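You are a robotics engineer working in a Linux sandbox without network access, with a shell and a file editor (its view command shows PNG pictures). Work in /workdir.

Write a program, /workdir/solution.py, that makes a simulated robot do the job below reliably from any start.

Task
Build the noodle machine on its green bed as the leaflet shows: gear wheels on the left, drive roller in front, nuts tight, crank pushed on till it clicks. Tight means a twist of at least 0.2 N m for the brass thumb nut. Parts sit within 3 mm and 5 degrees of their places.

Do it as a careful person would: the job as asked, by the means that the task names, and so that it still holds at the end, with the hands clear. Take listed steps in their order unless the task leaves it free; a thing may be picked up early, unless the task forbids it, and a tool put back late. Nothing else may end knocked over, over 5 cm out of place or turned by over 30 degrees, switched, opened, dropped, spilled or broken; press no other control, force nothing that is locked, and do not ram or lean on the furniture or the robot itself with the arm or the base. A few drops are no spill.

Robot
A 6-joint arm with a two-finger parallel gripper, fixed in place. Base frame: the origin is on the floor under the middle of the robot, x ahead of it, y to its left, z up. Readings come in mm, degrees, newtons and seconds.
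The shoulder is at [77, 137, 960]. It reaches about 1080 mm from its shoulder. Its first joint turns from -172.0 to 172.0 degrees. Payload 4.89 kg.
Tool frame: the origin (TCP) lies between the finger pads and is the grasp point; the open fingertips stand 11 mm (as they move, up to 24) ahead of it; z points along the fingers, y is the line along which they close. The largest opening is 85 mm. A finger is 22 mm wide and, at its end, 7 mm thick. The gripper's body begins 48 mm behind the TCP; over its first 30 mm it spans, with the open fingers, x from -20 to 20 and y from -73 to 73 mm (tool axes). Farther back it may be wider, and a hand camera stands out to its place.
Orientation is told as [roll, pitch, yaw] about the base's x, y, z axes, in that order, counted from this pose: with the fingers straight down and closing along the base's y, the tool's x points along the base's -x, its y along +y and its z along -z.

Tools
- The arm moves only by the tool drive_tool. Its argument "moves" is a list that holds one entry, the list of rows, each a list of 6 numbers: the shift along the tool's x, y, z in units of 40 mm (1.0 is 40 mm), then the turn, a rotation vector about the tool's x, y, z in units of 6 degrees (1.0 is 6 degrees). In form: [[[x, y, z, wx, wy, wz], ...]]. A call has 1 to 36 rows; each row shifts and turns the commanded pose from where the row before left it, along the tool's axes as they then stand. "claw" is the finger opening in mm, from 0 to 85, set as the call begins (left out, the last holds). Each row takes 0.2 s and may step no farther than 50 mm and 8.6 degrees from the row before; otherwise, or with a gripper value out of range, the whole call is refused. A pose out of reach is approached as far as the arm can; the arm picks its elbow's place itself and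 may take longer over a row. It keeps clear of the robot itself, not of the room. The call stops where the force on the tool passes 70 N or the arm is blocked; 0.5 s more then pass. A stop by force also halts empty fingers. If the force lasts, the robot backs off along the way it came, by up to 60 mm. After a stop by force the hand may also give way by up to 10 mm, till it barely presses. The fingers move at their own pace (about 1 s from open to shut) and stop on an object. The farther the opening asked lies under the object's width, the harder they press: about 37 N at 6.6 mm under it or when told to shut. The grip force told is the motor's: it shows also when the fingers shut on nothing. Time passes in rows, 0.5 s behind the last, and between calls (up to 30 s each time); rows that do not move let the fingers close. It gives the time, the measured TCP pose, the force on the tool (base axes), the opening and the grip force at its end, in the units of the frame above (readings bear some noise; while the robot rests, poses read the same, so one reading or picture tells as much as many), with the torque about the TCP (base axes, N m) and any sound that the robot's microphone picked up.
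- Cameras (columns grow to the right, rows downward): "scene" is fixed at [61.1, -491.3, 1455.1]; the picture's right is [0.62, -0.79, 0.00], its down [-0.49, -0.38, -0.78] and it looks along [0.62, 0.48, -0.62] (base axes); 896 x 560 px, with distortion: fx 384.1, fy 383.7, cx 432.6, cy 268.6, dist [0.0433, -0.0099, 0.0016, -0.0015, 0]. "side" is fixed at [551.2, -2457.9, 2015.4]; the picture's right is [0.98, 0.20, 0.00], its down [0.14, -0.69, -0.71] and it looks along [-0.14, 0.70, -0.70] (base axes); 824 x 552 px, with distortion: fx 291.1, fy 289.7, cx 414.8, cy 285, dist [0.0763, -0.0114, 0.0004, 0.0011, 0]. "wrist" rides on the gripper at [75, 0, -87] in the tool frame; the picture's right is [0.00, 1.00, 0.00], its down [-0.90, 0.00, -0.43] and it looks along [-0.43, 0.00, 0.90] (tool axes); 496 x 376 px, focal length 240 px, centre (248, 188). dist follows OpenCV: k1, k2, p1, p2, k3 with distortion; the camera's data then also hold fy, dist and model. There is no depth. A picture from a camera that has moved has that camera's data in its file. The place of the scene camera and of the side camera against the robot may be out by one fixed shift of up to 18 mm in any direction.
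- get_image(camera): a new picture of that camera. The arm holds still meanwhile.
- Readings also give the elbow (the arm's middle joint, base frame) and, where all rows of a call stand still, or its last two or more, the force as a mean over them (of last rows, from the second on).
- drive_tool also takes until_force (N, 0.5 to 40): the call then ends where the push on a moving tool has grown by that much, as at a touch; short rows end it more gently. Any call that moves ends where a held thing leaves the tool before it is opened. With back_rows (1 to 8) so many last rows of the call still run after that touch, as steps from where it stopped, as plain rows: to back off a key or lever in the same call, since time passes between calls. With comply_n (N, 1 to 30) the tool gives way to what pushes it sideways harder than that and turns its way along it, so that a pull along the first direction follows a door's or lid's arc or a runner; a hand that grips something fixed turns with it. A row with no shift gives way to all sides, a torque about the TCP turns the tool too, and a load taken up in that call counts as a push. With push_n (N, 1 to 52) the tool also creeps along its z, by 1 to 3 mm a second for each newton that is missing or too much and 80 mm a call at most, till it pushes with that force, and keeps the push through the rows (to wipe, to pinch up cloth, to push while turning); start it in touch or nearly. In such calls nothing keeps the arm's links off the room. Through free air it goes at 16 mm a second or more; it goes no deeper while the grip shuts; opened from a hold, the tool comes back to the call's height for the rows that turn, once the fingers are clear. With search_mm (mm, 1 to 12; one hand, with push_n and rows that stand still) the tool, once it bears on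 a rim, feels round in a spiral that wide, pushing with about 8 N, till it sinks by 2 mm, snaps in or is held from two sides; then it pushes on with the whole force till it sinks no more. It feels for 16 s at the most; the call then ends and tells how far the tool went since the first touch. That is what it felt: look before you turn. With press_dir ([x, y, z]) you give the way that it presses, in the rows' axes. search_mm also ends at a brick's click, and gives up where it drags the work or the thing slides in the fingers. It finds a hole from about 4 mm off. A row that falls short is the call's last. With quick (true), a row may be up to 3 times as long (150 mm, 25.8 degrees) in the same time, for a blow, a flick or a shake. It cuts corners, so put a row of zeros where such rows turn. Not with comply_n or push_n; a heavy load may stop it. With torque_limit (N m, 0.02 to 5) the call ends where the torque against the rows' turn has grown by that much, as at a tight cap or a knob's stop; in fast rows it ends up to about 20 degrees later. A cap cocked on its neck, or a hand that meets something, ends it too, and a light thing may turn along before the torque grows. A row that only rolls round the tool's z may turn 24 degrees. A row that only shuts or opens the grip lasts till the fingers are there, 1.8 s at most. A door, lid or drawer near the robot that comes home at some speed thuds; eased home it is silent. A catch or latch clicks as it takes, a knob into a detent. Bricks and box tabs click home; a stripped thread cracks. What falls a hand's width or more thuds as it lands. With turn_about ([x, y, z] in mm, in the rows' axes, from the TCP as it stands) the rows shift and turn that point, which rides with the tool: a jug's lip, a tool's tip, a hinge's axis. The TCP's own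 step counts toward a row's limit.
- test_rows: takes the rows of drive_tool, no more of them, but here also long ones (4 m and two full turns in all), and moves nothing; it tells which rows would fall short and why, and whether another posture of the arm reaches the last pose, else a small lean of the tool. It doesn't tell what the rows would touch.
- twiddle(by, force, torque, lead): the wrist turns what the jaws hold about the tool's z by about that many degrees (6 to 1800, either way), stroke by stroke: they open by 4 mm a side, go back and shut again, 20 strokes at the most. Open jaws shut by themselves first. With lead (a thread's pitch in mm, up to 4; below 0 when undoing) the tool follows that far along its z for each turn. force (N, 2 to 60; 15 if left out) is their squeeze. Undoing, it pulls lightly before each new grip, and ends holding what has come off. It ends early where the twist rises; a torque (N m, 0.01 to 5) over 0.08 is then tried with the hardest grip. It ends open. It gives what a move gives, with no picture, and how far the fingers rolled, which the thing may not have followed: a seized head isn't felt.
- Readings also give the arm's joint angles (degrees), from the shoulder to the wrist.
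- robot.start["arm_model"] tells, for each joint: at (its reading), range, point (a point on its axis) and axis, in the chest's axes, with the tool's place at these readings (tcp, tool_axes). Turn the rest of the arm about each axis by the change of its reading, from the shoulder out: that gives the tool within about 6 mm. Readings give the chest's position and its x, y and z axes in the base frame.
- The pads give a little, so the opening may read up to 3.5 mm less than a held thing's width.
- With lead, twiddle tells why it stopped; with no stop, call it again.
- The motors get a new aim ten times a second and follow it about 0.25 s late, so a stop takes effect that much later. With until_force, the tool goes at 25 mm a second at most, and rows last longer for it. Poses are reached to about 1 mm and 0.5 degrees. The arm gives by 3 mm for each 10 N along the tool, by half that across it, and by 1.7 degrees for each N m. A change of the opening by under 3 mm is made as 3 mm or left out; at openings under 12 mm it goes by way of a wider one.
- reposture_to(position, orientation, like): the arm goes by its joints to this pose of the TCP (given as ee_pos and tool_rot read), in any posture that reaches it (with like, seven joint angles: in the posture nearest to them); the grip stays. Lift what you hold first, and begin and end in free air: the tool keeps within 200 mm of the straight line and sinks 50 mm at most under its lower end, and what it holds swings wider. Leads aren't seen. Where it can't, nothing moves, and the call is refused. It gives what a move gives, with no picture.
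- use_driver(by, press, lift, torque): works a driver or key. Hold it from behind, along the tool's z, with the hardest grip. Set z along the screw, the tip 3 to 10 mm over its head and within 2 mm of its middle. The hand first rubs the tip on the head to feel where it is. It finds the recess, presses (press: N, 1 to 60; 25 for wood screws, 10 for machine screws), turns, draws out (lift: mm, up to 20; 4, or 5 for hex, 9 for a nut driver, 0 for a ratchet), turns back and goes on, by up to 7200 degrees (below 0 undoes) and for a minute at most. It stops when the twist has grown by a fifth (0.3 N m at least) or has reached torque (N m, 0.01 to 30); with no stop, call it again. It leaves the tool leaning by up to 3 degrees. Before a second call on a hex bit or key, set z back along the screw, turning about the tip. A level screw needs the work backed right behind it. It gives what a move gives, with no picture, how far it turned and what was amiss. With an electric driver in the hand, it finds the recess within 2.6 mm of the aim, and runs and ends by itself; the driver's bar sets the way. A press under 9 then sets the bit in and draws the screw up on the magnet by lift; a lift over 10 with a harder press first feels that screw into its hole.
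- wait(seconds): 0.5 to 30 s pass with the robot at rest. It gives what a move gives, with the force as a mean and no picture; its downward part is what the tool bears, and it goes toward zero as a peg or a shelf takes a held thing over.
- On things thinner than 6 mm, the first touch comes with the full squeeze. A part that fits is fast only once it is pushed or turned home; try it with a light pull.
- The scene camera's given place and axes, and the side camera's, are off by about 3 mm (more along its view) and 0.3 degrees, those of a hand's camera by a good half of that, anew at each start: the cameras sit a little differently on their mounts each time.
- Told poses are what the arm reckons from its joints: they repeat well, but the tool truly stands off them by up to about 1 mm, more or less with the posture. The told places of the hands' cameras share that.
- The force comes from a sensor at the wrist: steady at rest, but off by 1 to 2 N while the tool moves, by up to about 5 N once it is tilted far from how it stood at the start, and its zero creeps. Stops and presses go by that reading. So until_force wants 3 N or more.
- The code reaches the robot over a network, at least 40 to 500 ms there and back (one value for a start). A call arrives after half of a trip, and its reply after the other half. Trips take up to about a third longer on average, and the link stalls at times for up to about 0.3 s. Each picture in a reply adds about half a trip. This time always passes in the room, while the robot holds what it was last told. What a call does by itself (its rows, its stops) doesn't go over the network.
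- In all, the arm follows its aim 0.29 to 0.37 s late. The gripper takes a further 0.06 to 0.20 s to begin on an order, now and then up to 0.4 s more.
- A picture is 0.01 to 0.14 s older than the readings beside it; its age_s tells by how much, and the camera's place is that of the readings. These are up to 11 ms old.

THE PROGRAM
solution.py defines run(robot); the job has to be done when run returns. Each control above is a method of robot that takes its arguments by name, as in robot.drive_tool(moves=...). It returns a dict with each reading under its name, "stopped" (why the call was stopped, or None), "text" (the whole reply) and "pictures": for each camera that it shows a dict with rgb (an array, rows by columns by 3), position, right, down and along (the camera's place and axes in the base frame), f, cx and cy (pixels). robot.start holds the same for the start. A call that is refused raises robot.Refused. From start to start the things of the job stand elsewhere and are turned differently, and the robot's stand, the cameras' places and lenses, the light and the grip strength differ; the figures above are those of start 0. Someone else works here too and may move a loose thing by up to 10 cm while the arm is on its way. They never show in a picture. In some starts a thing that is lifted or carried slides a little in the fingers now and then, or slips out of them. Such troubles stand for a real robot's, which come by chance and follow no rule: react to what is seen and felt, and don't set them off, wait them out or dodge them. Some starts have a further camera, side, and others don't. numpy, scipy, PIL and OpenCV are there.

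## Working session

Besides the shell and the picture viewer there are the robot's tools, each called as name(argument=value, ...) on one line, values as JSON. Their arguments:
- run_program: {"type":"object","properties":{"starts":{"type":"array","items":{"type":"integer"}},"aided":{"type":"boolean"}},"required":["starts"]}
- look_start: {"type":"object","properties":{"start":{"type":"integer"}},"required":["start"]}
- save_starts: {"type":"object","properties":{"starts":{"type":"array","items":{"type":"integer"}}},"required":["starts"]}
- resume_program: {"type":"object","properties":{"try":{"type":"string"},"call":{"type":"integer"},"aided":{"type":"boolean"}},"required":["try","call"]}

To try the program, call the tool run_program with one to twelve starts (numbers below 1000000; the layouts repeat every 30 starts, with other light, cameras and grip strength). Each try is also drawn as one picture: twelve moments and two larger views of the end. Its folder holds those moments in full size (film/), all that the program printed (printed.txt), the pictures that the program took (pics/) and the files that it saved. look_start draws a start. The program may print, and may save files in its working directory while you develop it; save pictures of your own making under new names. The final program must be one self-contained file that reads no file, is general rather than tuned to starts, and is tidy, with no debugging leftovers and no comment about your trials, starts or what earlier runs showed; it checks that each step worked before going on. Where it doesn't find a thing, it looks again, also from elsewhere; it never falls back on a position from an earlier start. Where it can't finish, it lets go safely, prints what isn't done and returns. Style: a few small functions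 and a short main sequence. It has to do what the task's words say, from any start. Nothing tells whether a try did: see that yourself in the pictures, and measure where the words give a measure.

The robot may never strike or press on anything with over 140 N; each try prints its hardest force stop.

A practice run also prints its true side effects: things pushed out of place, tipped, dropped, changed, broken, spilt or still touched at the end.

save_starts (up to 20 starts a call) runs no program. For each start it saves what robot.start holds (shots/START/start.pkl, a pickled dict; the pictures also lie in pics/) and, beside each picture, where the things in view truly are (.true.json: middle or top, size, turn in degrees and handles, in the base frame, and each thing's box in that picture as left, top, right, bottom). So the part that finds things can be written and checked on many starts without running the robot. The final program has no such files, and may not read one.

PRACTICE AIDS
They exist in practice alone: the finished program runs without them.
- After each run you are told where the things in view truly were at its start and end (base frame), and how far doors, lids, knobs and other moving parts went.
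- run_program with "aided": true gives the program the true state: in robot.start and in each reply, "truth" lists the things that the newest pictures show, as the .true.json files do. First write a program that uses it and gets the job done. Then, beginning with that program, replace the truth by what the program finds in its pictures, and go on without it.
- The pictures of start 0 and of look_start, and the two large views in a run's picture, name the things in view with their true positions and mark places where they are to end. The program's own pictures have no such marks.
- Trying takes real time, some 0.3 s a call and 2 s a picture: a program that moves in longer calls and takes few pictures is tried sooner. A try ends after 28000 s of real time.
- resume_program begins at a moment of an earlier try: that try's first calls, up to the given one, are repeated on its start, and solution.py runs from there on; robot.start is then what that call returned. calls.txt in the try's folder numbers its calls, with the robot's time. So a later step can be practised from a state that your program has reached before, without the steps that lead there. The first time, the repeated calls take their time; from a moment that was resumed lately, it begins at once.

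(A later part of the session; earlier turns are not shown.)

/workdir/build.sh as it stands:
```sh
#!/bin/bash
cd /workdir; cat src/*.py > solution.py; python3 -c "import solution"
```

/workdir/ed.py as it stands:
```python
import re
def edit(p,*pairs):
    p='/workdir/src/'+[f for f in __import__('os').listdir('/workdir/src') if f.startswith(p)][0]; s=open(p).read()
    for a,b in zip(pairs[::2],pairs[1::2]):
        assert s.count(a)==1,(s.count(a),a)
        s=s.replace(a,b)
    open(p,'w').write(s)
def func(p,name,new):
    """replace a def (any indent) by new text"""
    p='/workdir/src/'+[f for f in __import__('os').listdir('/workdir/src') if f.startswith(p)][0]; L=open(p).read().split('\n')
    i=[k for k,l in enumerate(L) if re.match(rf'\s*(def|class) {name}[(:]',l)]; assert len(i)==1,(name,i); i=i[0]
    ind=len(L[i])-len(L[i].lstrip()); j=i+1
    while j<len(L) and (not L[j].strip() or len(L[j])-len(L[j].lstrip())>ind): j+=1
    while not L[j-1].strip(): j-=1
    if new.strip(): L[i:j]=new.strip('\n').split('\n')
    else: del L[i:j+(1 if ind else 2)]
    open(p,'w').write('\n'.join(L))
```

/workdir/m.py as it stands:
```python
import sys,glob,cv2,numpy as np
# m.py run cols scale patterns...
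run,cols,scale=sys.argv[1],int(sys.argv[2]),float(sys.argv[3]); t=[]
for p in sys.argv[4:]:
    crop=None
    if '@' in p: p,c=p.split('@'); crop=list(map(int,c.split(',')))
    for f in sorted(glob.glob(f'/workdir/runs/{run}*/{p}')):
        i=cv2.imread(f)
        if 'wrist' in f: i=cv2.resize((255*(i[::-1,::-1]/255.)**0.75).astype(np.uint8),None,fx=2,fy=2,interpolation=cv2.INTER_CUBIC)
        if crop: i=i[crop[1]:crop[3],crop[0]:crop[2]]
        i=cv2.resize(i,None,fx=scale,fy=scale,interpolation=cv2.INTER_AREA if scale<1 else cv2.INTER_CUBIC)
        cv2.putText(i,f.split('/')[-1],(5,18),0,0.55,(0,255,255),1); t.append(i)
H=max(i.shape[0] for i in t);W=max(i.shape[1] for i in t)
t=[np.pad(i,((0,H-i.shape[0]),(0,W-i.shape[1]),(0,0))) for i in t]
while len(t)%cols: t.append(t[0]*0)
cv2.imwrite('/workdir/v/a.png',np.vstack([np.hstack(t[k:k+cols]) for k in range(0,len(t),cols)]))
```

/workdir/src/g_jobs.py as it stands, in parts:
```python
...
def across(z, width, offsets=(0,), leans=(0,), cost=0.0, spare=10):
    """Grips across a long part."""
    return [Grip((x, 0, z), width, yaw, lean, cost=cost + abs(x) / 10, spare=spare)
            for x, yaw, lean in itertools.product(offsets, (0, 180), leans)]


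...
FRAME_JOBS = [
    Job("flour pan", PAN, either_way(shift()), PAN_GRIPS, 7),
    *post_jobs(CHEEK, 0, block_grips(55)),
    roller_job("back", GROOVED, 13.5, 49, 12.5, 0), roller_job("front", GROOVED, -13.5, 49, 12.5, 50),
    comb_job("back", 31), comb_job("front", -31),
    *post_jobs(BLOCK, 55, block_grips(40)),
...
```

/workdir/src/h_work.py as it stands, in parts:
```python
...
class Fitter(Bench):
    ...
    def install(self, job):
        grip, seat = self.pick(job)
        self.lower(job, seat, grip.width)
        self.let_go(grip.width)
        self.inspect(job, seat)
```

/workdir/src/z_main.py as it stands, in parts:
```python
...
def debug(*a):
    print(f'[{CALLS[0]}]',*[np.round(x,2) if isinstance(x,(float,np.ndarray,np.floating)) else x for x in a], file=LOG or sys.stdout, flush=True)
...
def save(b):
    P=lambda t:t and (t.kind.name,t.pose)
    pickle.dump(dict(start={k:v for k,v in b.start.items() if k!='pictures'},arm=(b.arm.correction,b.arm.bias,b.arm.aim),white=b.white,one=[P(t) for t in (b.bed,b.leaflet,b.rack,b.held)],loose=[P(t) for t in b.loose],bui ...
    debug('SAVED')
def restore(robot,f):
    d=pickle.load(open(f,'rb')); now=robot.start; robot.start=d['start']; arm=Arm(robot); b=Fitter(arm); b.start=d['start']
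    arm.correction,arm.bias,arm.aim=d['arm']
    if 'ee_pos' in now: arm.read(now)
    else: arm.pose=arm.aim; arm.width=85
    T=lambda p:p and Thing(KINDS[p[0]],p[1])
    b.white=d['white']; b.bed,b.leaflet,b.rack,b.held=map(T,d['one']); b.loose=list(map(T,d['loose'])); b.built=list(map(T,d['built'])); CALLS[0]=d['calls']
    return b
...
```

```bash
cd /workdir && cat src/g_jobs.py src/h_work.py src/z_main.py exp.py dev.py
```

```text
# ---------------------------------------------------------------- the leaflet's steps

class Grip:
    """A pose of the tool in a part's frame, with the fingertips at a point; the less usual costs more."""

    def __init__(self, point, width, yaw, lean=0, roll=0, cost=0.0, spare=10):
        self.width, self.opening = width, min(width + spare, 85)
        self.tool = (shift(*point) @ turn(z=yaw) @ turn(x=roll) @ turn(y=-lean) @ DOWN
                     @ shift(z=-fingertip(width)))
        self.cost = cost + abs(lean) / 15


def across(z, width, offsets=(0,), leans=(0,), cost=0.0, spare=10):
    """Grips across a long part."""
    return [Grip((x, 0, z), width, yaw, lean, cost=cost + abs(x) / 10, spare=spare)
            for x, yaw, lean in itertools.product(offsets, (0, 180), leans)]


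def by_wall(side, distance, z, slope, offsets, leans, cost=0.0):
    """Grips on the wall of a vessel that faces a side, and on the wall opposite."""
    return [Grip(apply(turn(z=side + half), (x, -distance, z)), 3, side + half + yaw, lean, -slope if yaw else slope,
                 cost + abs(x) / 10, spare=13)
            for half, x, yaw, lean in itertools.product((0, 180), offsets, (0, 180), leans)]


class Job:
    """A part's way into the machine.

    The seats are poses of the part that all count as its place. It is guided from entry above
    its seat on, and may be let go up to fall above it, where the fingers have no room.
    """

    def __init__(self, name, kind, seats, grips, entry, fall=0.0):
        self.name, self.kind, self.seats, self.entry, self.fall = name, kind, seats, entry, fall
        self.grips = sorted(grips, key=lambda grip: grip.cost)


def either_way(seat):
    return [seat, seat @ turn(z=180)]


def post_jobs(kind, z, grips, fall=0.0):
    return [Job(f"{name} {kind.name}", kind, either_way(shift(side * POST_X, 0, z) @ turn(z=90)), grips,
                POST_TOP - z, fall) for name, side in (("left", -1), ("right", 1))]


def roller_job(name, kind, y, z, radius, tilt):
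    grips = [grip for depth in (7, 4.5) for grip in across(-depth, 2 * radius, cost=(7 - depth) / 2)]
    return Job(f"{name} {kind.name}", kind, [shift(0, y, z) @ turn(x=tilt)], grips, 11, 1.5)


def comb_job(name, y):
    return Job(f"{name} noodle comb", COMB, either_way(shift(0, y, 44)), across(7, 6, spare=8), 11, 11)


def block_grips(height):
    return across(height - 22, 20, (0, -10, 10, -20, 20), (0, -15, 15, -30))


PAN_GRIPS = (by_wall(0, 68, 9, 0, (0, -15, 15), (0, -10))
             + by_wall(90, 52.5, 7, 0, (0, -15, 15), (0, 15, -15, 30), 1))
HOPPER_LEANS = range(0, 61, 10)
HOPPER_GRIPS = (across(26, 55, (0, -25, 25), HOPPER_LEANS, spare=14)
                + by_wall(90, 52.3, 26, 0, (0,), HOPPER_LEANS, 1)
                + by_wall(0, 20.5, 26, 21.5, (0, -25, 25), HOPPER_LEANS, 1))
NUT_GRIPS = [Grip((0, 0, 3.5), 26, yaw) for yaw in range(0, 360, 30)]

FRAME_JOBS = [
    Job("flour pan", PAN, either_way(shift()), PAN_GRIPS, 7),
    *post_jobs(CHEEK, 0, block_grips(55)),
    roller_job("back", GROOVED, 13.5, 49, 12.5, 0), roller_job("front", GROOVED, -13.5, 49, 12.5, 50),
    comb_job("back", 31), comb_job("front", -31),
    *post_jobs(BLOCK, 55, block_grips(40)),
    roller_job("back", SMOOTH, 18.5, 89, 17.5, 0), roller_job("front", DRIVE, -18.5, 89, 17.5, 45),
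    *post_jobs(BAR, 95, across(6, 20, (0, -10, 10, -20, 20), (0, -15, 15, -30)), 12)]
NUT_JOBS = [Job(f"{'front' if j < 0 else 'back'} {'left' if i < 0 else 'right'} thumb nut", NUT,
                [shift(i * POST_X, j * POST_Y, 109) @ turn(z=yaw) for yaw in range(0, 360, 90)], NUT_GRIPS, 14)
            for i, j in ((-1, 1), (1, -1), (1, 1), (-1, -1))]
HOPPER_JOB = Job("dough hopper", HOPPER, either_way(shift(z=109)), HOPPER_GRIPS, 11)


# ---------------------------------------------------------------- handling

IN_HAND = (3, 0.6, 3, 2, 4, 1.5)
FREE = (2, 2, 2, 2, 2, 2)
NUDGES = [(0, 0), (0, 0), (0.9, 0), (-0.9, 0), (0, 0.9), (0, -0.9)]


class Fitter(Bench):
    """Takes parts from the table and sets them into the machine."""

    def seat_pose(self, seat, height=0.0):
        return self.bed.pose @ shift(z=height) @ seat

    def fall(self, job, seat, tool, width, but=()):
        """How far above its seat a part has to be let go for the fingers to have room, or None."""
        for height in np.arange(0, job.fall + 0.1, 0.5):
            if all(self.clearance(self.seat_pose(seat, height) @ tool, opening, but) > 0.3
                   for opening in (width + 4, width)):
                return height
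        return None

    def choose(self, job, things):
        """The part, the grip and the seat that leave the hand the most room."""
        best = -np.inf, None
        for grip, thing in itertools.product(job.grips, things):
            if best[0] > 5 - grip.cost:
                break
            tool = thing.pose @ grip.tool
            joints = self.arm.kinematics.solve(tool)
            if joints is None or self.arm.kinematics.solve(shift(z=50) @ tool) is None:
                continue
            room = min(self.clearance(tool @ shift(z=-back), grip.opening, [thing]) + back / 20 for back in (0, 40))
            for seat in job.seats if room > 0.5 else ():
                fall = self.fall(job, seat, grip.tool, grip.width, [thing])
                placed = self.arm.kinematics.solve(self.seat_pose(seat, 130) @ grip.tool)
                if fall is not None and placed is not None:
                    twist = max(abs(joints[5]), abs(placed[5]), 90) - 90
                    score = min(room, 5) - grip.cost - fall / 5 - twist / 40
                    if score > best[0]:
                        best = score, (thing, grip, seat)
        if best[1] is None:
            raise Trouble(f"there is no free grip on the {job.kind.name}")
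        debug("choose", best[0], best[1][1].cost, best[1][1].tool[:3, 3], best[1][1].tool[:3, 2])
        return best[1]

    def update(self, view):
        """Checks the loose things that show in a view; those that have gone are forgotten."""
        racked = [thing for thing in self.loose if self.rack and thing.pose[2, 3] > TABLE + 30
                  and np.all(np.abs(apply(inv(self.rack.pose), thing.pose[:3, 3])) < (5, 128, 45))]
        if racked and view.shows(np.array([thing.pose[:3, 3] + 20 * EZ for thing in racked])).any():
            move, sure = fit(self.screened([view], [self.rack, *racked]), [self.rack, *racked], (2, 2, .5, .01, .01, 1))
            debug("rack", sure, between(self.rack.pose, move @ self.rack.pose))
            for thing in (self.rack, *racked) if sure > 0.4 else ():
                thing.pose = move @ thing.pose
        for thing in list(self.loose):
            self.screened([view], [thing])
            near = norm(thing.pose[:3, 3] - view.pose[:3, 3]) < 330
            if near and view.shows(apply(thing.pose, thing.shape.cloud)).mean() > 0.75:
                sigmas = (0.3, 0.3, 0.2, 0.01, 0.01, 0.2) if thing in racked else (3, 3, 0.3, 0.01, 0.01, 3)
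                sure, pose = locate([view], thing.kind, thing.pose, self.white, sigmas, (3, 2, 1.5))
                debug("  see", thing.kind.name, sure, between(thing.pose, pose)[[0, 1, 2, 5]])
                if sure > SURE - 0.15:
                    thing.pose = pose
                elif thing not in racked:
                    self.loose.remove(thing)
        snap(view, self.loose)

    def sight(self, thing, grip):
        """Looks at a part from close over its grip; tells whether it is still there."""
        tool = thing.pose @ grip.tool
        for back in (110, 150, 190):
            if self.clearance(tool @ shift(z=-back), 85) > 16:
                self.travel(tool @ shift(z=-back), claw=85)
                view = self.arm.look()
                break
        else:
            view = self.look_at(thing.pose[:3, 3], 260)
        self.update(view)
        return thing in self.loose

    def check_hold(self, view):
        """Measures how the part lies in the fingers."""
        self.screened([view])
        guess = view.tool @ self.held.pose
        move, sure = fit([view], [Thing(self.held.kind, guess)], IN_HAND, (8, 5, 3, 2, 1.5), view.tool)
        debug("hold", sure, between(np.eye(4), inv(view.tool) @ move @ view.tool), self.arm.width, self.arm.force)
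        snap(view, [Thing(self.held.kind, move @ guess)])
        if sure < 0.3:
            raise Trouble(f"the {self.held.kind.name} is not in the fingers")
        self.held.pose = inv(view.tool) @ move @ guess

    def check_machine(self, view):
        """Measures where the machine stands, as seen from this posture of the arm."""
        machine = [self.bed, *self.built]
        self.screened([view], machine)
        if self.held:
            view.things.append((self.held.shape, view.tool @ self.held.pose))
        move, sure = fit([view], machine, (0.6, 0.6, 0.4, 0.01, 0.01, 0.2), (3, 2, 1.5))
        debug("machine", sure, between(self.bed.pose, move @ self.bed.pose))
        for thing in machine if sure > 0.3 else ():
            thing.pose = move @ thing.pose
        snap(view, machine)

    def pick(self, job):
        """Takes a part for a job; returns the grip and the seat that goes with it."""
        arm = self.arm
        thing, grip, seat = self.choose(job, [thing for thing in self.loose if thing.kind is job.kind])
        if not self.sight(thing, grip):
            raise Trouble(f"the {job.kind.name} is not where it was")
        thing, grip, seat = self.choose(job, [thing])
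        tool = thing.pose @ grip.tool
        self.travel(tool @ shift(z=-35), claw=grip.opening)
        if not arm.sink(tool, 6, (0, 0), 1):
            arm.move(tool @ shift(z=-45))
            raise Trouble(f"the fingers met something on the way to the {job.kind.name}")
        arm.claw(0)
        debug("gripped", arm.width, arm.force, between(tool, arm.pose))
        self.loose.remove(thing)
        self.held = Thing(thing.kind, inv(tool) @ thing.pose)
        arm.move(shift(z=25) @ tool, 8)
        self.check_hold(arm.look())
        return grip, seat

    def aim_at(self, seat, height):
        """The pose of the tool that has the held part at a height over a seat."""
        return self.seat_pose(seat, height) @ inv(self.held.pose)

    def bring(self, seat, height):
        """Carries the part to a height over its seat, and sets it there by sight."""
        self.travel(self.aim_at(seat, height + 10))
        view = self.arm.look()
        self.check_hold(view)
        self.check_machine(view)
        self.arm.align(self.aim_at(seat, height), self.held.pose[2, 3])

    def lower(self, job, seat, width):
        """Lowers the part as far as the fingers have room; where it catches, it is tried a little aside."""
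        arm = self.arm
        for x, y in NUDGES:
            aside = shift(x, y) @ seat
            self.bring(aside, job.entry + 3)
            fall = self.fall(job, aside, inv(self.held.pose), width)
            debug("fall", fall, between(self.aim_at(aside, job.entry + 3), arm.pose))
            if fall is None:
                raise Trouble(f"the {job.kind.name} has slid too far in the fingers")
            if arm.sink(self.aim_at(aside, fall or -1.5), 6, (8, 4), 1.5 if fall else 3):
                debug("lowered", arm.short_of(self.aim_at(aside, fall), -EZ), arm.force, bool(arm.reply["stopped"]))
                return
            arm.move(self.aim_at(aside, job.entry + 8), 10)
        raise Trouble(f"the {job.kind.name} does not go in")

    def let_go(self, width):
        """Opens the fingers a little and draws them back."""
        arm = self.arm
        arm.claw(max(width + 4, 12))
        self.held = None
        arm.move(arm.aim @ shift(z=-40), 12)

    def inspect(self, job, seat):
        """Looks at the part in the machine; tells how it lies against its seat."""
        view = self.look_at(self.seat_pose(seat)[:3, 3], 230, heading(-self.arm.aim[:3, 0]))
        thing = Thing(job.kind, self.seat_pose(seat))
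        self.built.append(thing)
        self.check_machine(view)
        move, sure = fit(self.screened([view], [thing]), [thing], FREE, (5, 3, 2, 1.5))
        thing.pose = move @ thing.pose
        debug("inspect", job.name, sure, between(self.seat_pose(seat), thing.pose))
        snap(view, [thing])

    def install(self, job):
        grip, seat = self.pick(job)
        self.lower(job, seat, grip.width)
        self.let_go(grip.width)
        self.inspect(job, seat)


import sys, os, pickle, json, time, traceback
np.set_printoptions(suppress=True,precision=2,linewidth=200)
LOG=None; CALLS=[0]; SN=[0]
def debug(*a):
    print(f'[{CALLS[0]}]',*[np.round(x,2) if isinstance(x,(float,np.ndarray,np.floating)) else x for x in a], file=LOG or sys.stdout, flush=True)
def snap(view,things):
    if LOG is None: return
    im=cv2.resize((255*(view.rgb[:,:,::-1].clip(0,255)/255)**0.75).astype(np.uint8),None,fx=2,fy=2,interpolation=cv2.INTER_CUBIC)
    keep=view.things; view.things=[t for t in keep if not any(t[0] is x.shape and norm(t[1]-x.pose)<4 for x in things)]
    for t in things:
        p,px,n=view.outline(t.shape,t.pose); o,c=view.find_edges(px,n,1.5)
        for q,oo,cc in zip(px,o,c):
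            cv2.circle(im,tuple(int(v) for v in ((q+0.5)*32-8)),12,(0,255,0) if cc>0.4 and abs(oo)<0.8 else (0,0,255),-1,cv2.LINE_AA,4)
    view.things=keep
    SN[0]+=1; cv2.imwrite(f's{CALLS[0]:03d}_{SN[0]:03d}.jpg',im[::-1,::-1])
class Counted:
    def __init__(self,robot): self.r=robot; self.start=robot.start; self.Refused=robot.Refused
    def __getattr__(self,n):
        f=getattr(self.r,n)
        def g(**k):
            CALLS[0]+=1; r=f(**k)
            with open('replies.txt','a') as o: print(f'[{CALLS[0]}]',n,{a:b for a,b in k.items() if a!='moves'},len(k.get('moves',[[]])[0]),r['text'].replace('\n',' | '),file=o)
            return r
        return g
KINDS={k.name:k for k in KIT+[BED,RACK,LEAFLET]}
def save(b):
    P=lambda t:t and (t.kind.name,t.pose)
    pickle.dump(dict(start={k:v for k,v in b.start.items() if k!='pictures'},arm=(b.arm.correction,b.arm.bias,b.arm.aim),white=b.white,one=[P(t) for t in (b.bed,b.leaflet,b.rack,b.held)],loose=[P(t) for t in b.loose],built=[P(t) for t in b.built],calls=CALLS[0]),open(f'state{CALLS[0]}.pkl','wb'))
    debug('SAVED')
def restore(robot,f):
    d=pickle.load(open(f,'rb')); now=robot.start; robot.start=d['start']; arm=Arm(robot); b=Fitter(arm); b.start=d['start']
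    arm.correction,arm.bias,arm.aim=d['arm']
    if 'ee_pos' in now: arm.read(now)
    else: arm.pose=arm.aim; arm.width=85
    T=lambda p:p and Thing(KINDS[p[0]],p[1])
    b.white=d['white']; b.bed,b.leaflet,b.rack,b.held=map(T,d['one']); b.loose=list(map(T,d['loose'])); b.built=list(map(T,d['built'])); CALLS[0]=d['calls']
    return b
def run(robot):
    global LOG
    LOG=open('log.txt','w'); fresh='arm_model' in robot.start and robot.start.get('t',0)<0.1; robot=Counted(robot); t0=time.time()
    try:
        exec(open('/workdir/exp.py').read(),dict(globals(),robot=robot,fresh=fresh))
    except Exception:
        traceback.print_exc(file=LOG); print(traceback.format_exc()[-300:])
    print('real',round(time.time()-t0))
b=Fitter(Arm(robot)); b.start=robot.start
b.find_bed(); b.calibrate(); b.survey(); save(b)
for job in FRAME_JOBS:
    debug('=====',job.name); b.install(job); save(b)
import glob,os,pickle,json,sys,time
for _f in sorted(glob.glob('/workdir/src/*.py')): exec(compile(open(_f).read(),_f,'exec'))
from geo import load
from rect import pad
def draw(view,items,scale=3,margin=15,full=False,rad=14):
    im=cv2.resize((255*(view.rgb[:,:,::-1].clip(0,255)/255)**0.75).astype(np.uint8),None,fx=scale,fy=scale,interpolation=cv2.INTER_CUBIC)
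    allp=[]
    for shape,pose in items:
        p,px,n=view.outline(shape,pose); o,c=view.find_edges(px,n,1.5); allp.append(px)
        for q,oo,cc in zip(px,o,c):
            cv2.circle(im,tuple(int(v) for v in ((q+0.5)*scale*16-8)),rad,(0,255,0) if cc>0.4 and abs(oo)<0.8 else (0,0,255),-1,cv2.LINE_AA,4)
    if not full and sum(map(len,allp)):
        a=np.vstack(allp); lo=np.maximum(a.min(0)-margin,0)*scale; hi=(a.max(0)+margin)*scale
        im=im[int(lo[1]):int(hi[1]),int(lo[0]):int(hi[0])]
    return np.ascontiguousarray(im[::-1,::-1])
def truth(s):
    T={}
    for c in ['scene','wrist','side']:
        try: t=json.load(open(f'/workdir/shots/{s%30}/pics/000_{c}.true.json'))
        except: continue
        for x in t['things']: T[(x['name'],tuple(x['centre']))]=x
    return list(T.values())
np.set_printoptions(suppress=True,precision=2,linewidth=160)

def pics(run):
    d=glob.glob(f'/workdir/runs/{run}*')[0]
    calls=[l for l in open(d+'/replies.txt')]; fs=sorted(glob.glob(d+'/pics/*wrist.png')); fs=[f for f in fs if '/000_' not in f]
    out={}; w=85; k=0; n=sum('get_image' in l for l in calls); fs=fs[-n:]
    for l in calls:
        if 'width: ' in l: w=float(l.split('width: ')[1].split()[0])
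        if 'get_image' in l: out[int(l[1:l.index(']')])]=(fs[k],w); k+=1
    return d,out
def state(run,call):
    d=glob.glob(f'/workdir/runs/{run}*')[0]
    class R: start={}
    return restore(R,f'{d}/state{call}.pkl')
def view_at(run,call,b):
    f,w=pics(run)[1][call]; v=View(load(f),b.arm.correction); v.things=[(jaws_shape(round(w)),v.tool)]; return v
```

View /workdir/start0/pics/000_scene.png

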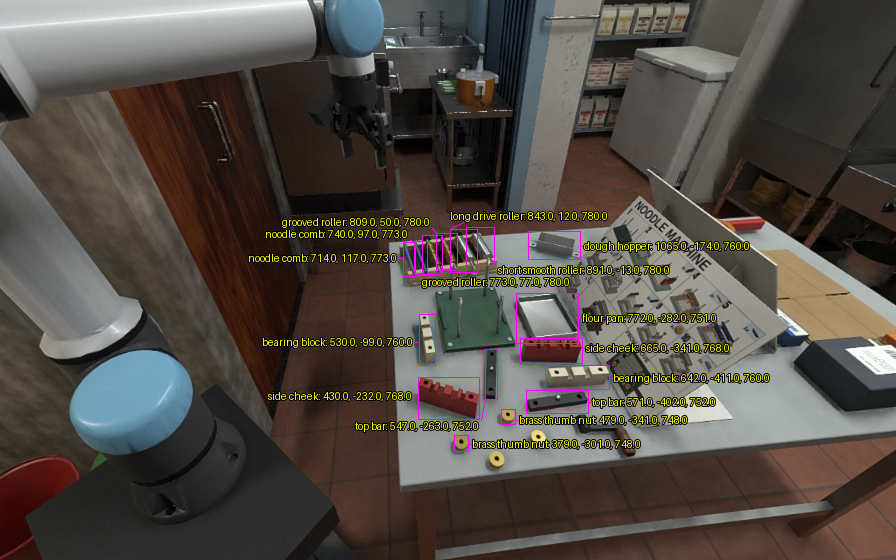

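```bash
cd /workdir && ls runs; ls runs/012_start0 runs/012_start0/film; tail -60 runs/012_start0/log.txt; cat shots/0/pics/000_scene.true.json | head -c 3000
```

```text
002_start1
004_start0
005_start0
006_start0
007_start0
008_start0
008_start1
008_start2
008_start3
009_start0
010_start0
011_start0
012_start0
012_start1
runs/012_start0:
calls.txt
film
film.png
log.txt
pics
printed.txt
replies.txt
s026_001.jpg
s031_002.jpg
s033_003.jpg
s033_004.jpg
s042_005.jpg
s042_006.jpg
s044_007.jpg
s049_008.jpg
s051_009.jpg
s051_010.jpg
s057_011.jpg
s057_012.jpg
s059_013.jpg
s064_014.jpg
s066_015.jpg
s066_016.jpg
s072_017.jpg
s072_018.jpg
s080_019.jpg
s080_020.jpg
s082_021.jpg
s087_022.jpg
s089_023.jpg
s089_024.jpg
s095_025.jpg
s095_026.jpg
s097_027.jpg
s102_028.jpg
s104_029.jpg
s104_030.jpg
s112_031.jpg
s112_032.jpg
s114_033.jpg
s119_034.jpg
solution.py
state112.pkl
state24.pkl
state42.pkl
state57.pkl
state80.pkl
state95.pkl

runs/012_start0/film:
00_0s.png
01_14s.png
02_34s.png
03_62s.png
04_85s.png
05_101s.png
06_124s.png
07_141s.png
08_172s.png
09_198s.png
10_235s.png
11_260s.png
[91] lowered -0.03 [-0.64 -0.31  1.91] False
[93] travel 25.0 860.69 934.98
[95] machine 0.55 [-0.02  0.1   0.03  0.   -0.   -0.04]
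[95] inspect back grooved roller 0.5 [ 0.33 -0.24 -1.11 -0.   -0.11 -0.1 ]
[95] SAVED
[95] ===== front grooved roller
[95] choose 5.0 0.0 [ 0.   -0.   16.46] [-0.  0. -1.]
[95] travel 25.0 935.02 905.76
[97] rack 0.69 [ 0.16 -0.45  0.   -0.    0.    0.06]
[97]   see noodle comb 0.81 [ 0.    0.02 -0.01  0.01]
[97]   see noodle comb 0.82 [ 0.06  0.03 -0.01 -0.03]
[97]   see grooved roller 0.4 [ 0.01 -0.05 -0.01 -0.02]
[97]   see long drive roller 0.7 [0.23 0.13 0.04 0.04]
[97] choose 5.0 0.0 [ 0.   -0.   16.46] [-0.  0. -1.]
[97] travel 25.0 905.76 850.0
[100] gripped 24.4 [ 0.85 -0.53  0.42] [ 0.35 -0.26  0.23 -0.2  -0.1   0.22]
[102] hold 0.6 [ 0.2  -0.03  0.8   0.09 -0.06 -0.17] 24.4 [ 0.34  0.02 -2.93]
[102] travel 23.71 930.0 930.0
[104] hold 0.65 [-0.99 -0.    0.47  0.    0.14  0.06] 24.4 [ 3.42 -0.56 -3.76]
[104] machine 0.4 [-0.04 -0.13  0.01 -0.    0.    0.06]
[107] fall 0.0 [ 0.18  0.4   0.37 -0.11  0.02 -0.03]
[108] lowered -0.85 [ 5.29 -2.64 -1.19] False
[110] travel 17.25 838.14 935.02
[112] machine 0.47 [ 0.12 -0.04  0.08  0.    0.   -0.06]
[112] inspect front grooved roller 0.4 [ 0.11 -0.95 -0.69  0.    0.02  1.3 ]
[112] SAVED
[112] ===== back noodle comb
[112] choose 3.3 0.0 [ 0.   -0.   30.99] [-0.  0. -1.]
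[112] travel 25.0 935.1 917.57
[114] rack 0.73 [ 0.17 -0.13  0.11 -0.    0.    0.01]
[114]   see noodle comb 0.93 [-0.01 -0.01 -0.   -0.  ]
[114]   see noodle comb 0.69 [ 0.01  0.06 -0.   -0.01]
[114]   see long drive roller 0.67 [ 0.08 -0.01 -0.01 -0.  ]
[114] choose 3.3 0.0 [ 0.   -0.   30.99] [-0.  0. -1.]
[114] travel 25.0 917.52 842.68
[117] gripped 6.0 [ 0.5  -0.23  0.49] [-0.37 -0.48  0.01  0.1   0.1   0.17]
[119] hold 0.77 [-0.57 -0.22 -1.03 -0.63  0.71  0.07] 6.0 [ 0.28 -0.3   0.  ]
[119] travel 25.0 950.0 950.0
Traceback (most recent call last):
  File "solution.py", line 1259, in run
    exec(open('/workdir/exp.py').read(),dict(globals(),robot=robot,fresh=fresh))
    ~~~~^^^^^^^^^^^^^^^^^^^^^^^^^^^^^^^^^^^^^^^^^^^^^^^^^^^^^^^^^^^^^^^^^^^^^^^^
  File "<string>", line 4, in <module>
  File "solution.py", line 1213, in install
    self.lower(job, seat, grip.width)
    ~~~~~~~~~~^^^^^^^^^^^^^^^^^^^^^^^
  File "solution.py", line 1182, in lower
    self.bring(aside, job.entry + 3)
    ~~~~~~~~~~^^^^^^^^^^^^^^^^^^^^^^
  File "solution.py", line 1171, in bring
    self.travel(self.aim_at(seat, height + 10))
    ~~~~~~~~~~~^^^^^^^^^^^^^^^^^^^^^^^^^^^^^^^^
  File "solution.py", line 854, in travel
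    self.arm.follow([pose for a, b in zip(corners, corners[1:]) if norm(between(a, b)) > 0.05
    ~~~~~~~~~~~~~~~^^^^^^^^^^^^^^^^^^^^^^^^^^^^^^^^^^^^^^^^^^^^^^^^^^^^^^^^^^^^^^^^^^^^^^^^^^
  File "solution.py", line 731, in follow
    raise Trouble(f"the arm was stopped: {stopped}")
<run_path>.Trouble: the arm was stopped: stopped in row 12: the held thing left the tool; the commanded pose is now the measured one
{"time_s": 0.0, "things": [{"name": "flour pan", "centre": [772.0, -282.0, 751.0], "size": [108.0, 139.0, 22.0], "yaw": -43.0, "tilt": 0, "foot_top_z": [740.0, 762.0], "box": [516, 293, 578, 343]}, {"name": "side cheek", "centre": [430.0, -232.0, 768.0], "size": [120.0, 20.0, 55.0], "yaw": 109.0, "tilt": 0, "foot_top_z": [740.0, 795.0], "box": [418, 377, 479, 419]}, {"name": "bearing block", "centre": [530.0, -99.0, 760.0], "size": [120.0, 20.0, 40.0], "yaw": 47.0, "tilt": 0, "foot_top_z": [740.0, 780.0], "box": [419, 314, 435, 365]}, {"name": "top bar", "centre": [547.0, -263.0, 752.0], "size": [120.0, 20.0, 25.0], "yaw": 30.0, "tilt": 0, "foot_top_z": [740.0, 765.0], "box": [485, 349, 497, 399]}, {"name": "side cheek", "centre": [665.0, -341.0, 768.0], "size": [120.0, 20.0, 55.0], "yaw": -53.0, "tilt": 0, "foot_top_z": [740.0, 795.0], "box": [520, 338, 582, 363]}, {"name": "bearing block", "centre": [642.0, -411.0, 760.0], "size": [120.0, 20.0, 40.0], "yaw": -47.0, "tilt": 0, "foot_top_z": [740.0, 780.0], "box": [545, 365, 609, 389]}, {"name": "top bar", "centre": [571.0, -402.0, 752.0], "size": [120.0, 20.0, 25.0], "yaw": -42.0, "tilt": 0, "foot_top_z": [740.0, 765.0], "box": [526, 390, 588, 413]}, {"name": "noodle comb", "centre": [714.0, 117.0, 773.0], "size": [152.0, 6.0, 29.0], "yaw": -128.0, "tilt": 0, "foot_top_z": [759.0, 788.0], "box": [403, 242, 415,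 276]}, {"name": "noodle comb", "centre": [740.0, 97.0, 773.0], "size": [152.0, 6.0, 29.0], "yaw": -128.0, "tilt": 0, "foot_top_z": [759.0, 788.0], "box": [414, 241, 427, 274]}, {"name": "grooved roller", "centre": [773.0, 77.0, 780.0], "size": [25.0, 25.0, 167.0], "yaw": -38.0, "tilt": 90, "foot_top_z": [765.0, 795.0], "box": [422, 235, 442, 274]}, {"name": "grooved roller", "centre": [809.0, 50.0, 780.0], "size": [25.0, 25.0, 167.0], "yaw": -38.0, "tilt": 90, "foot_top_z": [765.0, 795.0], "box": [436, 233, 457, 270]}, {"name": "long drive roller", "centre": [843.0, 12.0, 780.0], "size": [35.0, 35.0, 184.0], "yaw": -38.0, "tilt": 90, "foot_top_z": [759.0, 800.0], "box": [450, 229, 477, 272]}, {"name": "short smooth roller", "centre": [891.0, -13.0, 780.0], "size": [35.0, 35.0, 167.0], "yaw": -38.0, "tilt": 90, "foot_top_z": [759.0, 800.0], "box": [466, 227, 494, 265]}, {"name": "dough hopper", "centre": [1065.0, -174.0, 760.0], "size": [154.0, 56.0, 40.0], "yaw": 104.0, "tilt": 0, "foot_top_z": [740.0, 780.0], "box": [528, 231, 580, 259]}, {"name": "brass thumb nut", "centre": [379.0, -301.0, 748.0], "size": [26.0, 26.0, 16.0], "yaw": -157.0, "tilt": 0, "foot_top_z": [740.0, 756.0], "box": [454, 435, 468, 451]}, {"name": "brass thumb nut", "centre": [479.0, -341.0, 748.0], "size": [26.0, 26.0, 16.0], "yaw": -160.0, "tilt": 0, "foot_top_z": [740.0, 756.0], "box": [501, 409, 515, 424]}]}
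```

```bash
cd /workdir && ls -lt v | head -30; tail -8 runs/012_start0/replies.txt | cut -c1-900; cat runs/012_start0/printed.txt | tail -20
```

```text
total 33948
-rw-r--r-- 1 agent agent 1009376 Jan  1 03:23 a.png
-rw-r--r-- 1 agent agent 1258641 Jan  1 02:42 b.png
-rw-r--r-- 1 agent agent 2581456 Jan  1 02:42 a1.png
-rw-r--r-- 1 agent agent 2615623 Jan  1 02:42 a3.png
-rw-r--r-- 1 agent agent 2475456 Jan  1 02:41 a0.png
-rw-r--r-- 1 agent agent 2483078 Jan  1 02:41 a2.png
-rw-r--r-- 1 agent agent 2802891 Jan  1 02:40 s1.png
-rw-r--r-- 1 agent agent 2568031 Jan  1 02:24 d.png
-rw-r--r-- 1 agent agent 1121371 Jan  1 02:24 c.png
-rw-r--r-- 1 agent agent 3269679 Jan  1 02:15 m16.png
-rw-r--r-- 1 agent agent 3220264 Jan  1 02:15 m12.png
-rw-r--r-- 1 agent agent 3187909 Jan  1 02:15 m8.png
-rw-r--r-- 1 agent agent 2976293 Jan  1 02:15 m4.png
-rw-r--r-- 1 agent agent 3160303 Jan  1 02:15 m0.png
[113] drive_tool {'claw': 85} 10 t: 247.1 | ee_pos: [713.7, 116.9, 918.0] | tool_rot: [-0.2, 0.1, 52.3] | wrist_force: [0.6, -0.5, 0.6] | mean force: [0.69, 0.13, 0.17] | torque: [0.07, 0.05, 0.01] | width: 85.3 | gripper_force: 0.1 | joint angles: [-1.4, 28.0, 0.0, 88.6, 116.7, 90.2, -53.8] | elbow: [259.8, 2.1, 1335.0] | joints allow a turn about the tool's z of: [220.0, -120.0] | chest position: [0.0, -0.0, 960.0] | chest axes: [[1.0, 0.0, 0.0], [0.0, 1.0, 0.0], [0.0, 0.0, 1.0]]
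[114] get_image {'camera': 'wrist'} 0 taken
[115] drive_tool {'claw': 14} 5 t: 249.9 | ee_pos: [713.8, 116.8, 842.8] | tool_rot: [-0.1, 0.1, 52.3] | wrist_force: [0.2, 0.1, 0.8] | mean force: [0.5, 0.01, 0.41] | torque: [-0.03, 0.0, 0.01] | width: 14.0 | gripper_force: 0.0 | joint angles: [-1.5, 33.3, 0.0, 92.6, 125.9, 90.2, -53.8] | elbow: [294.0, 1.1, 1315.1] | joints allow a turn about the tool's z of: [220.0, -120.0] | chest position: [0.0, -0.0, 960.0] | chest axes: [[1.0, 0.0, 0.0], [0.0, 1.0, 0.0], [0.0, 0.0, 1.0]]
[116] drive_tool {'until_force': 6} 9 t: 252.5 | ee_pos: [714.0, 116.8, 807.9] | tool_rot: [-0.1, 0.1, 52.3] | wrist_force: [0.9, -0.4, 0.7] | mean force: [0.62, -0.26, 0.43] | torque: [0.05, 0.12, 0.02] | width: 14.0 | gripper_force: 0.0 | joint angles: [-1.5, 36.3, 0.0, 93.9, 130.1, 90.2, -53.8] | elbow: [311.1, 1.0, 1303.0] | joints allow a turn about the tool's z of: [220.0, -120.0] | chest position: [0.0, -0.0, 960.0] | chest axes: [[1.0, 0.0, 0.0], [0.0, 1.0, 0.0], [0.0, 0.0, 1.0]]
[117] drive_tool {'claw': 0} 1 t: 253.8 | ee_pos: [714.0, 116.8, 807.9] | tool_rot: [-0.1, 0.1, 52.3] | wrist_force: [0.7, 0.1, 0.5] | mean force: [0.5, -0.23, 0.49] | torque: [-0.01, 0.09, 0.02] | width: 6.0 | gripper_force: 35.2 | joint angles: [-1.5, 36.3, 0.0, 93.9, 130.1, 90.2, -53.8] | elbow: [311.1, 1.0, 1303.0] | joints allow a turn about the tool's z of: [220.0, -120.0] | chest position: [0.0, -0.0, 960.0] | chest axes: [[1.0, 0.0, 0.0], [0.0, 1.0, 0.0], [0.0, 0.0, 1.0]]
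[118] drive_tool {} 6 t: 255.8 | ee_pos: [713.7, 116.7, 832.4] | tool_rot: [-0.1, 0.1, 52.3] | wrist_force: [0.0, -0.5, -0.2] | mean force: [0.28, -0.3, 0.0] | torque: [0.07, -0.02, -0.01] | width: 6.0 | gripper_force: 35.3 | joint angles: [-1.5, 34.1, 0.0, 93.1, 127.2, 90.2, -53.8] | elbow: [299.0, 1.1, 1312.1] | joints allow a turn about the tool's z of: [220.0, -120.0] | chest position: [0.0, -0.0, 960.0] | chest axes: [[1.0, 0.0, 0.0], [0.0, 1.0, 0.0], [0.0, 0.0, 1.0]]
[119] get_image {'camera': 'wrist'} 0 taken
[120] drive_tool {} 18 t: 259.6 | ee_pos: [686.8, -115.2, 950.1] | tool_rot: [-0.4, -0.8, 46.4] | wrist_force: [0.2, 0.1, 0.5] | torque: [-0.02, 0.03, 0.0] | width: 0.0 | gripper_force: 27.8 | joint angles: [-22.7, 22.5, 0.0, 91.8, 115.0, 89.4, -69.1] | elbow: [213.1, -55.7, 1352.9] | joints allow a turn about the tool's z of: [240.0, -100.0] | chest position: [0.0, -0.1, 960.0] | chest axes: [[1.0, -0.0001, 0.0], [0.0001, 1.0, 0.0001], [0.0, -0.0001, 1.0]] | stopped in row 12: the held thing left the tool; the commanded pose is now the measured one
ions)
                     ^^^^^^^^^^^^^^^^^^^^^^^^^^^^^^^^^^^^^^^^^^^^
  File "solution.py", line 731, in follow
    raise Trouble(f"the arm was stopped: {stopped}")
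<run_path>.Trouble: the arm was stopped: stopped in row 12: the held thing left the tool; the commanded pose is now the measured one

real 403
```

```bash
cd /workdir && python3 m.py 012_start0 2 0.8 's114*' 's119*' 's112_032*' 's104_029*'
```

```text
(no output)
```

View /workdir/v/a.png

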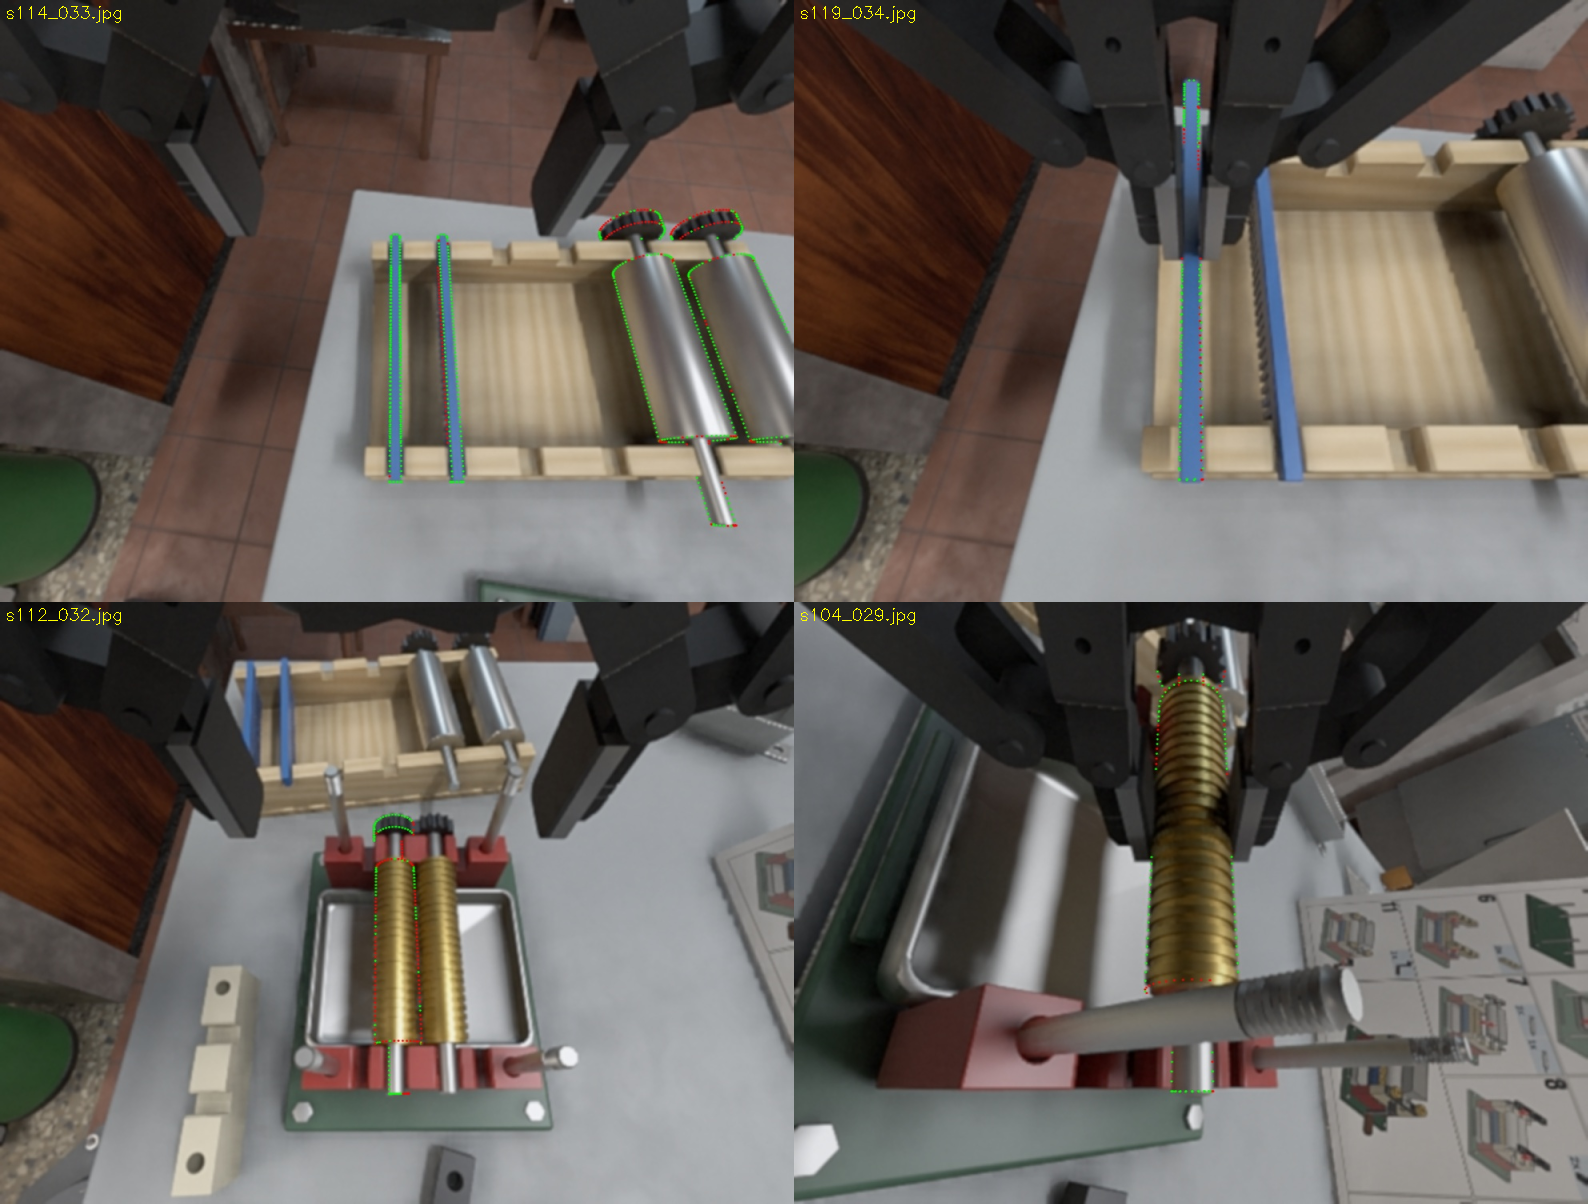

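```bash
cd /workdir && python3 - <<'E'
from ed import *
edit('g_',"across(7, 6, spare=8), 11, 11)","across(0.5, 6, spare=8), 11, 18)")
E
./build.sh; cat > exp.py <<'E'
b=restore(robot,'/workdir/runs/012_start0/state112.pkl')
for job in FRAME_JOBS[5:]:
    debug('=====',job.name); b.install(job); save(b)
E
```

```text
(no output)
```

resume_program(try="012_start0", call=112)

```text
start 0: the program ran to its end; ended at 487 s after 126 calls; force stops 0; side effects: none; picture: runs/013_start0/film.png
truly, at the start (base frame, mm): flour pan middle [772.0, -282.0, 751.0], turned -43.0 degrees; side cheek middle [430.0, -232.0, 768.0], turned 109.0 degrees; bearing block middle [530.0, -99.0, 760.0], turned 47.0 degrees; top bar middle [547.0, -263.0, 752.0], turned 30.0 degrees; side cheek middle [665.0, -341.0, 768.0], turned -53.0 degrees; bearing block middle [642.0, -411.0, 760.0], turned -47.0 degrees; top bar middle [571.0, -402.0, 752.0], turned -42.0 degrees; noodle comb middle [714.0, 117.0, 773.0], turned -128.0 degrees; noodle comb middle [740.0, 97.0, 773.0], turned -128.0 degrees; grooved roller middle [773.0, 77.0, 780.0], turned -38.0 degrees; grooved roller middle [809.0, 50.0, 780.0], turned -38.0 degrees; long drive roller middle [843.0, 12.0, 780.0], turned -38.0 degrees; short smooth roller middle [891.0, -13.0, 780.0], turned -38.0 degrees; dough hopper middle [1065.0, -174.0, 760.0], turned 104.0 degrees; brass thumb nut middle [379.0, -301.0, 748.0], turned -157.0 degrees; brass thumb nut middle [479.0, -341.0, 748.0], turned -160.0 degrees
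truly, at the end (base frame, mm): flour pan middle [661.0, -139.0, 765.0], turned 45.0 degrees; side cheek middle [707.0, -91.0, 781.0], turned 135.0 degrees; bearing block middle [615.0, -185.0, 829.0], turned -45.0 degrees; top bar middle [708.0, -91.0, 861.0], turned -44.0 degrees; side cheek middle [614.0, -184.0, 781.0], turned -45.0 degrees; bearing block middle [708.0, -91.0, 829.0], turned -45.0 degrees; top bar middle [614.0, -185.0, 861.0], turned -45.0 degrees; noodle comb middle [682.0, -160.0, 793.0], turned -135.0 degrees; noodle comb middle [639.0, -115.0, 793.0], turned -135.0 degrees; grooved roller middle [673.0, -143.0, 803.0], turned -45.0 degrees; grooved roller middle [654.0, -125.0, 803.0], turned -45.0 degrees; long drive roller middle [645.0, -128.0, 843.0], turned -45.0 degrees; short smooth roller middle [678.0, -147.0, 843.0], turned -45.0 degrees; dough hopper middle [1065.0, -174.0, 760.0], turned 104.0 degrees; brass thumb nut middle [379.0, -301.0, 748.0], turned -157.0 degrees; brass thumb nut middle [479.0, -341.0, 748.0], turned -160.0 degrees
real 371
```

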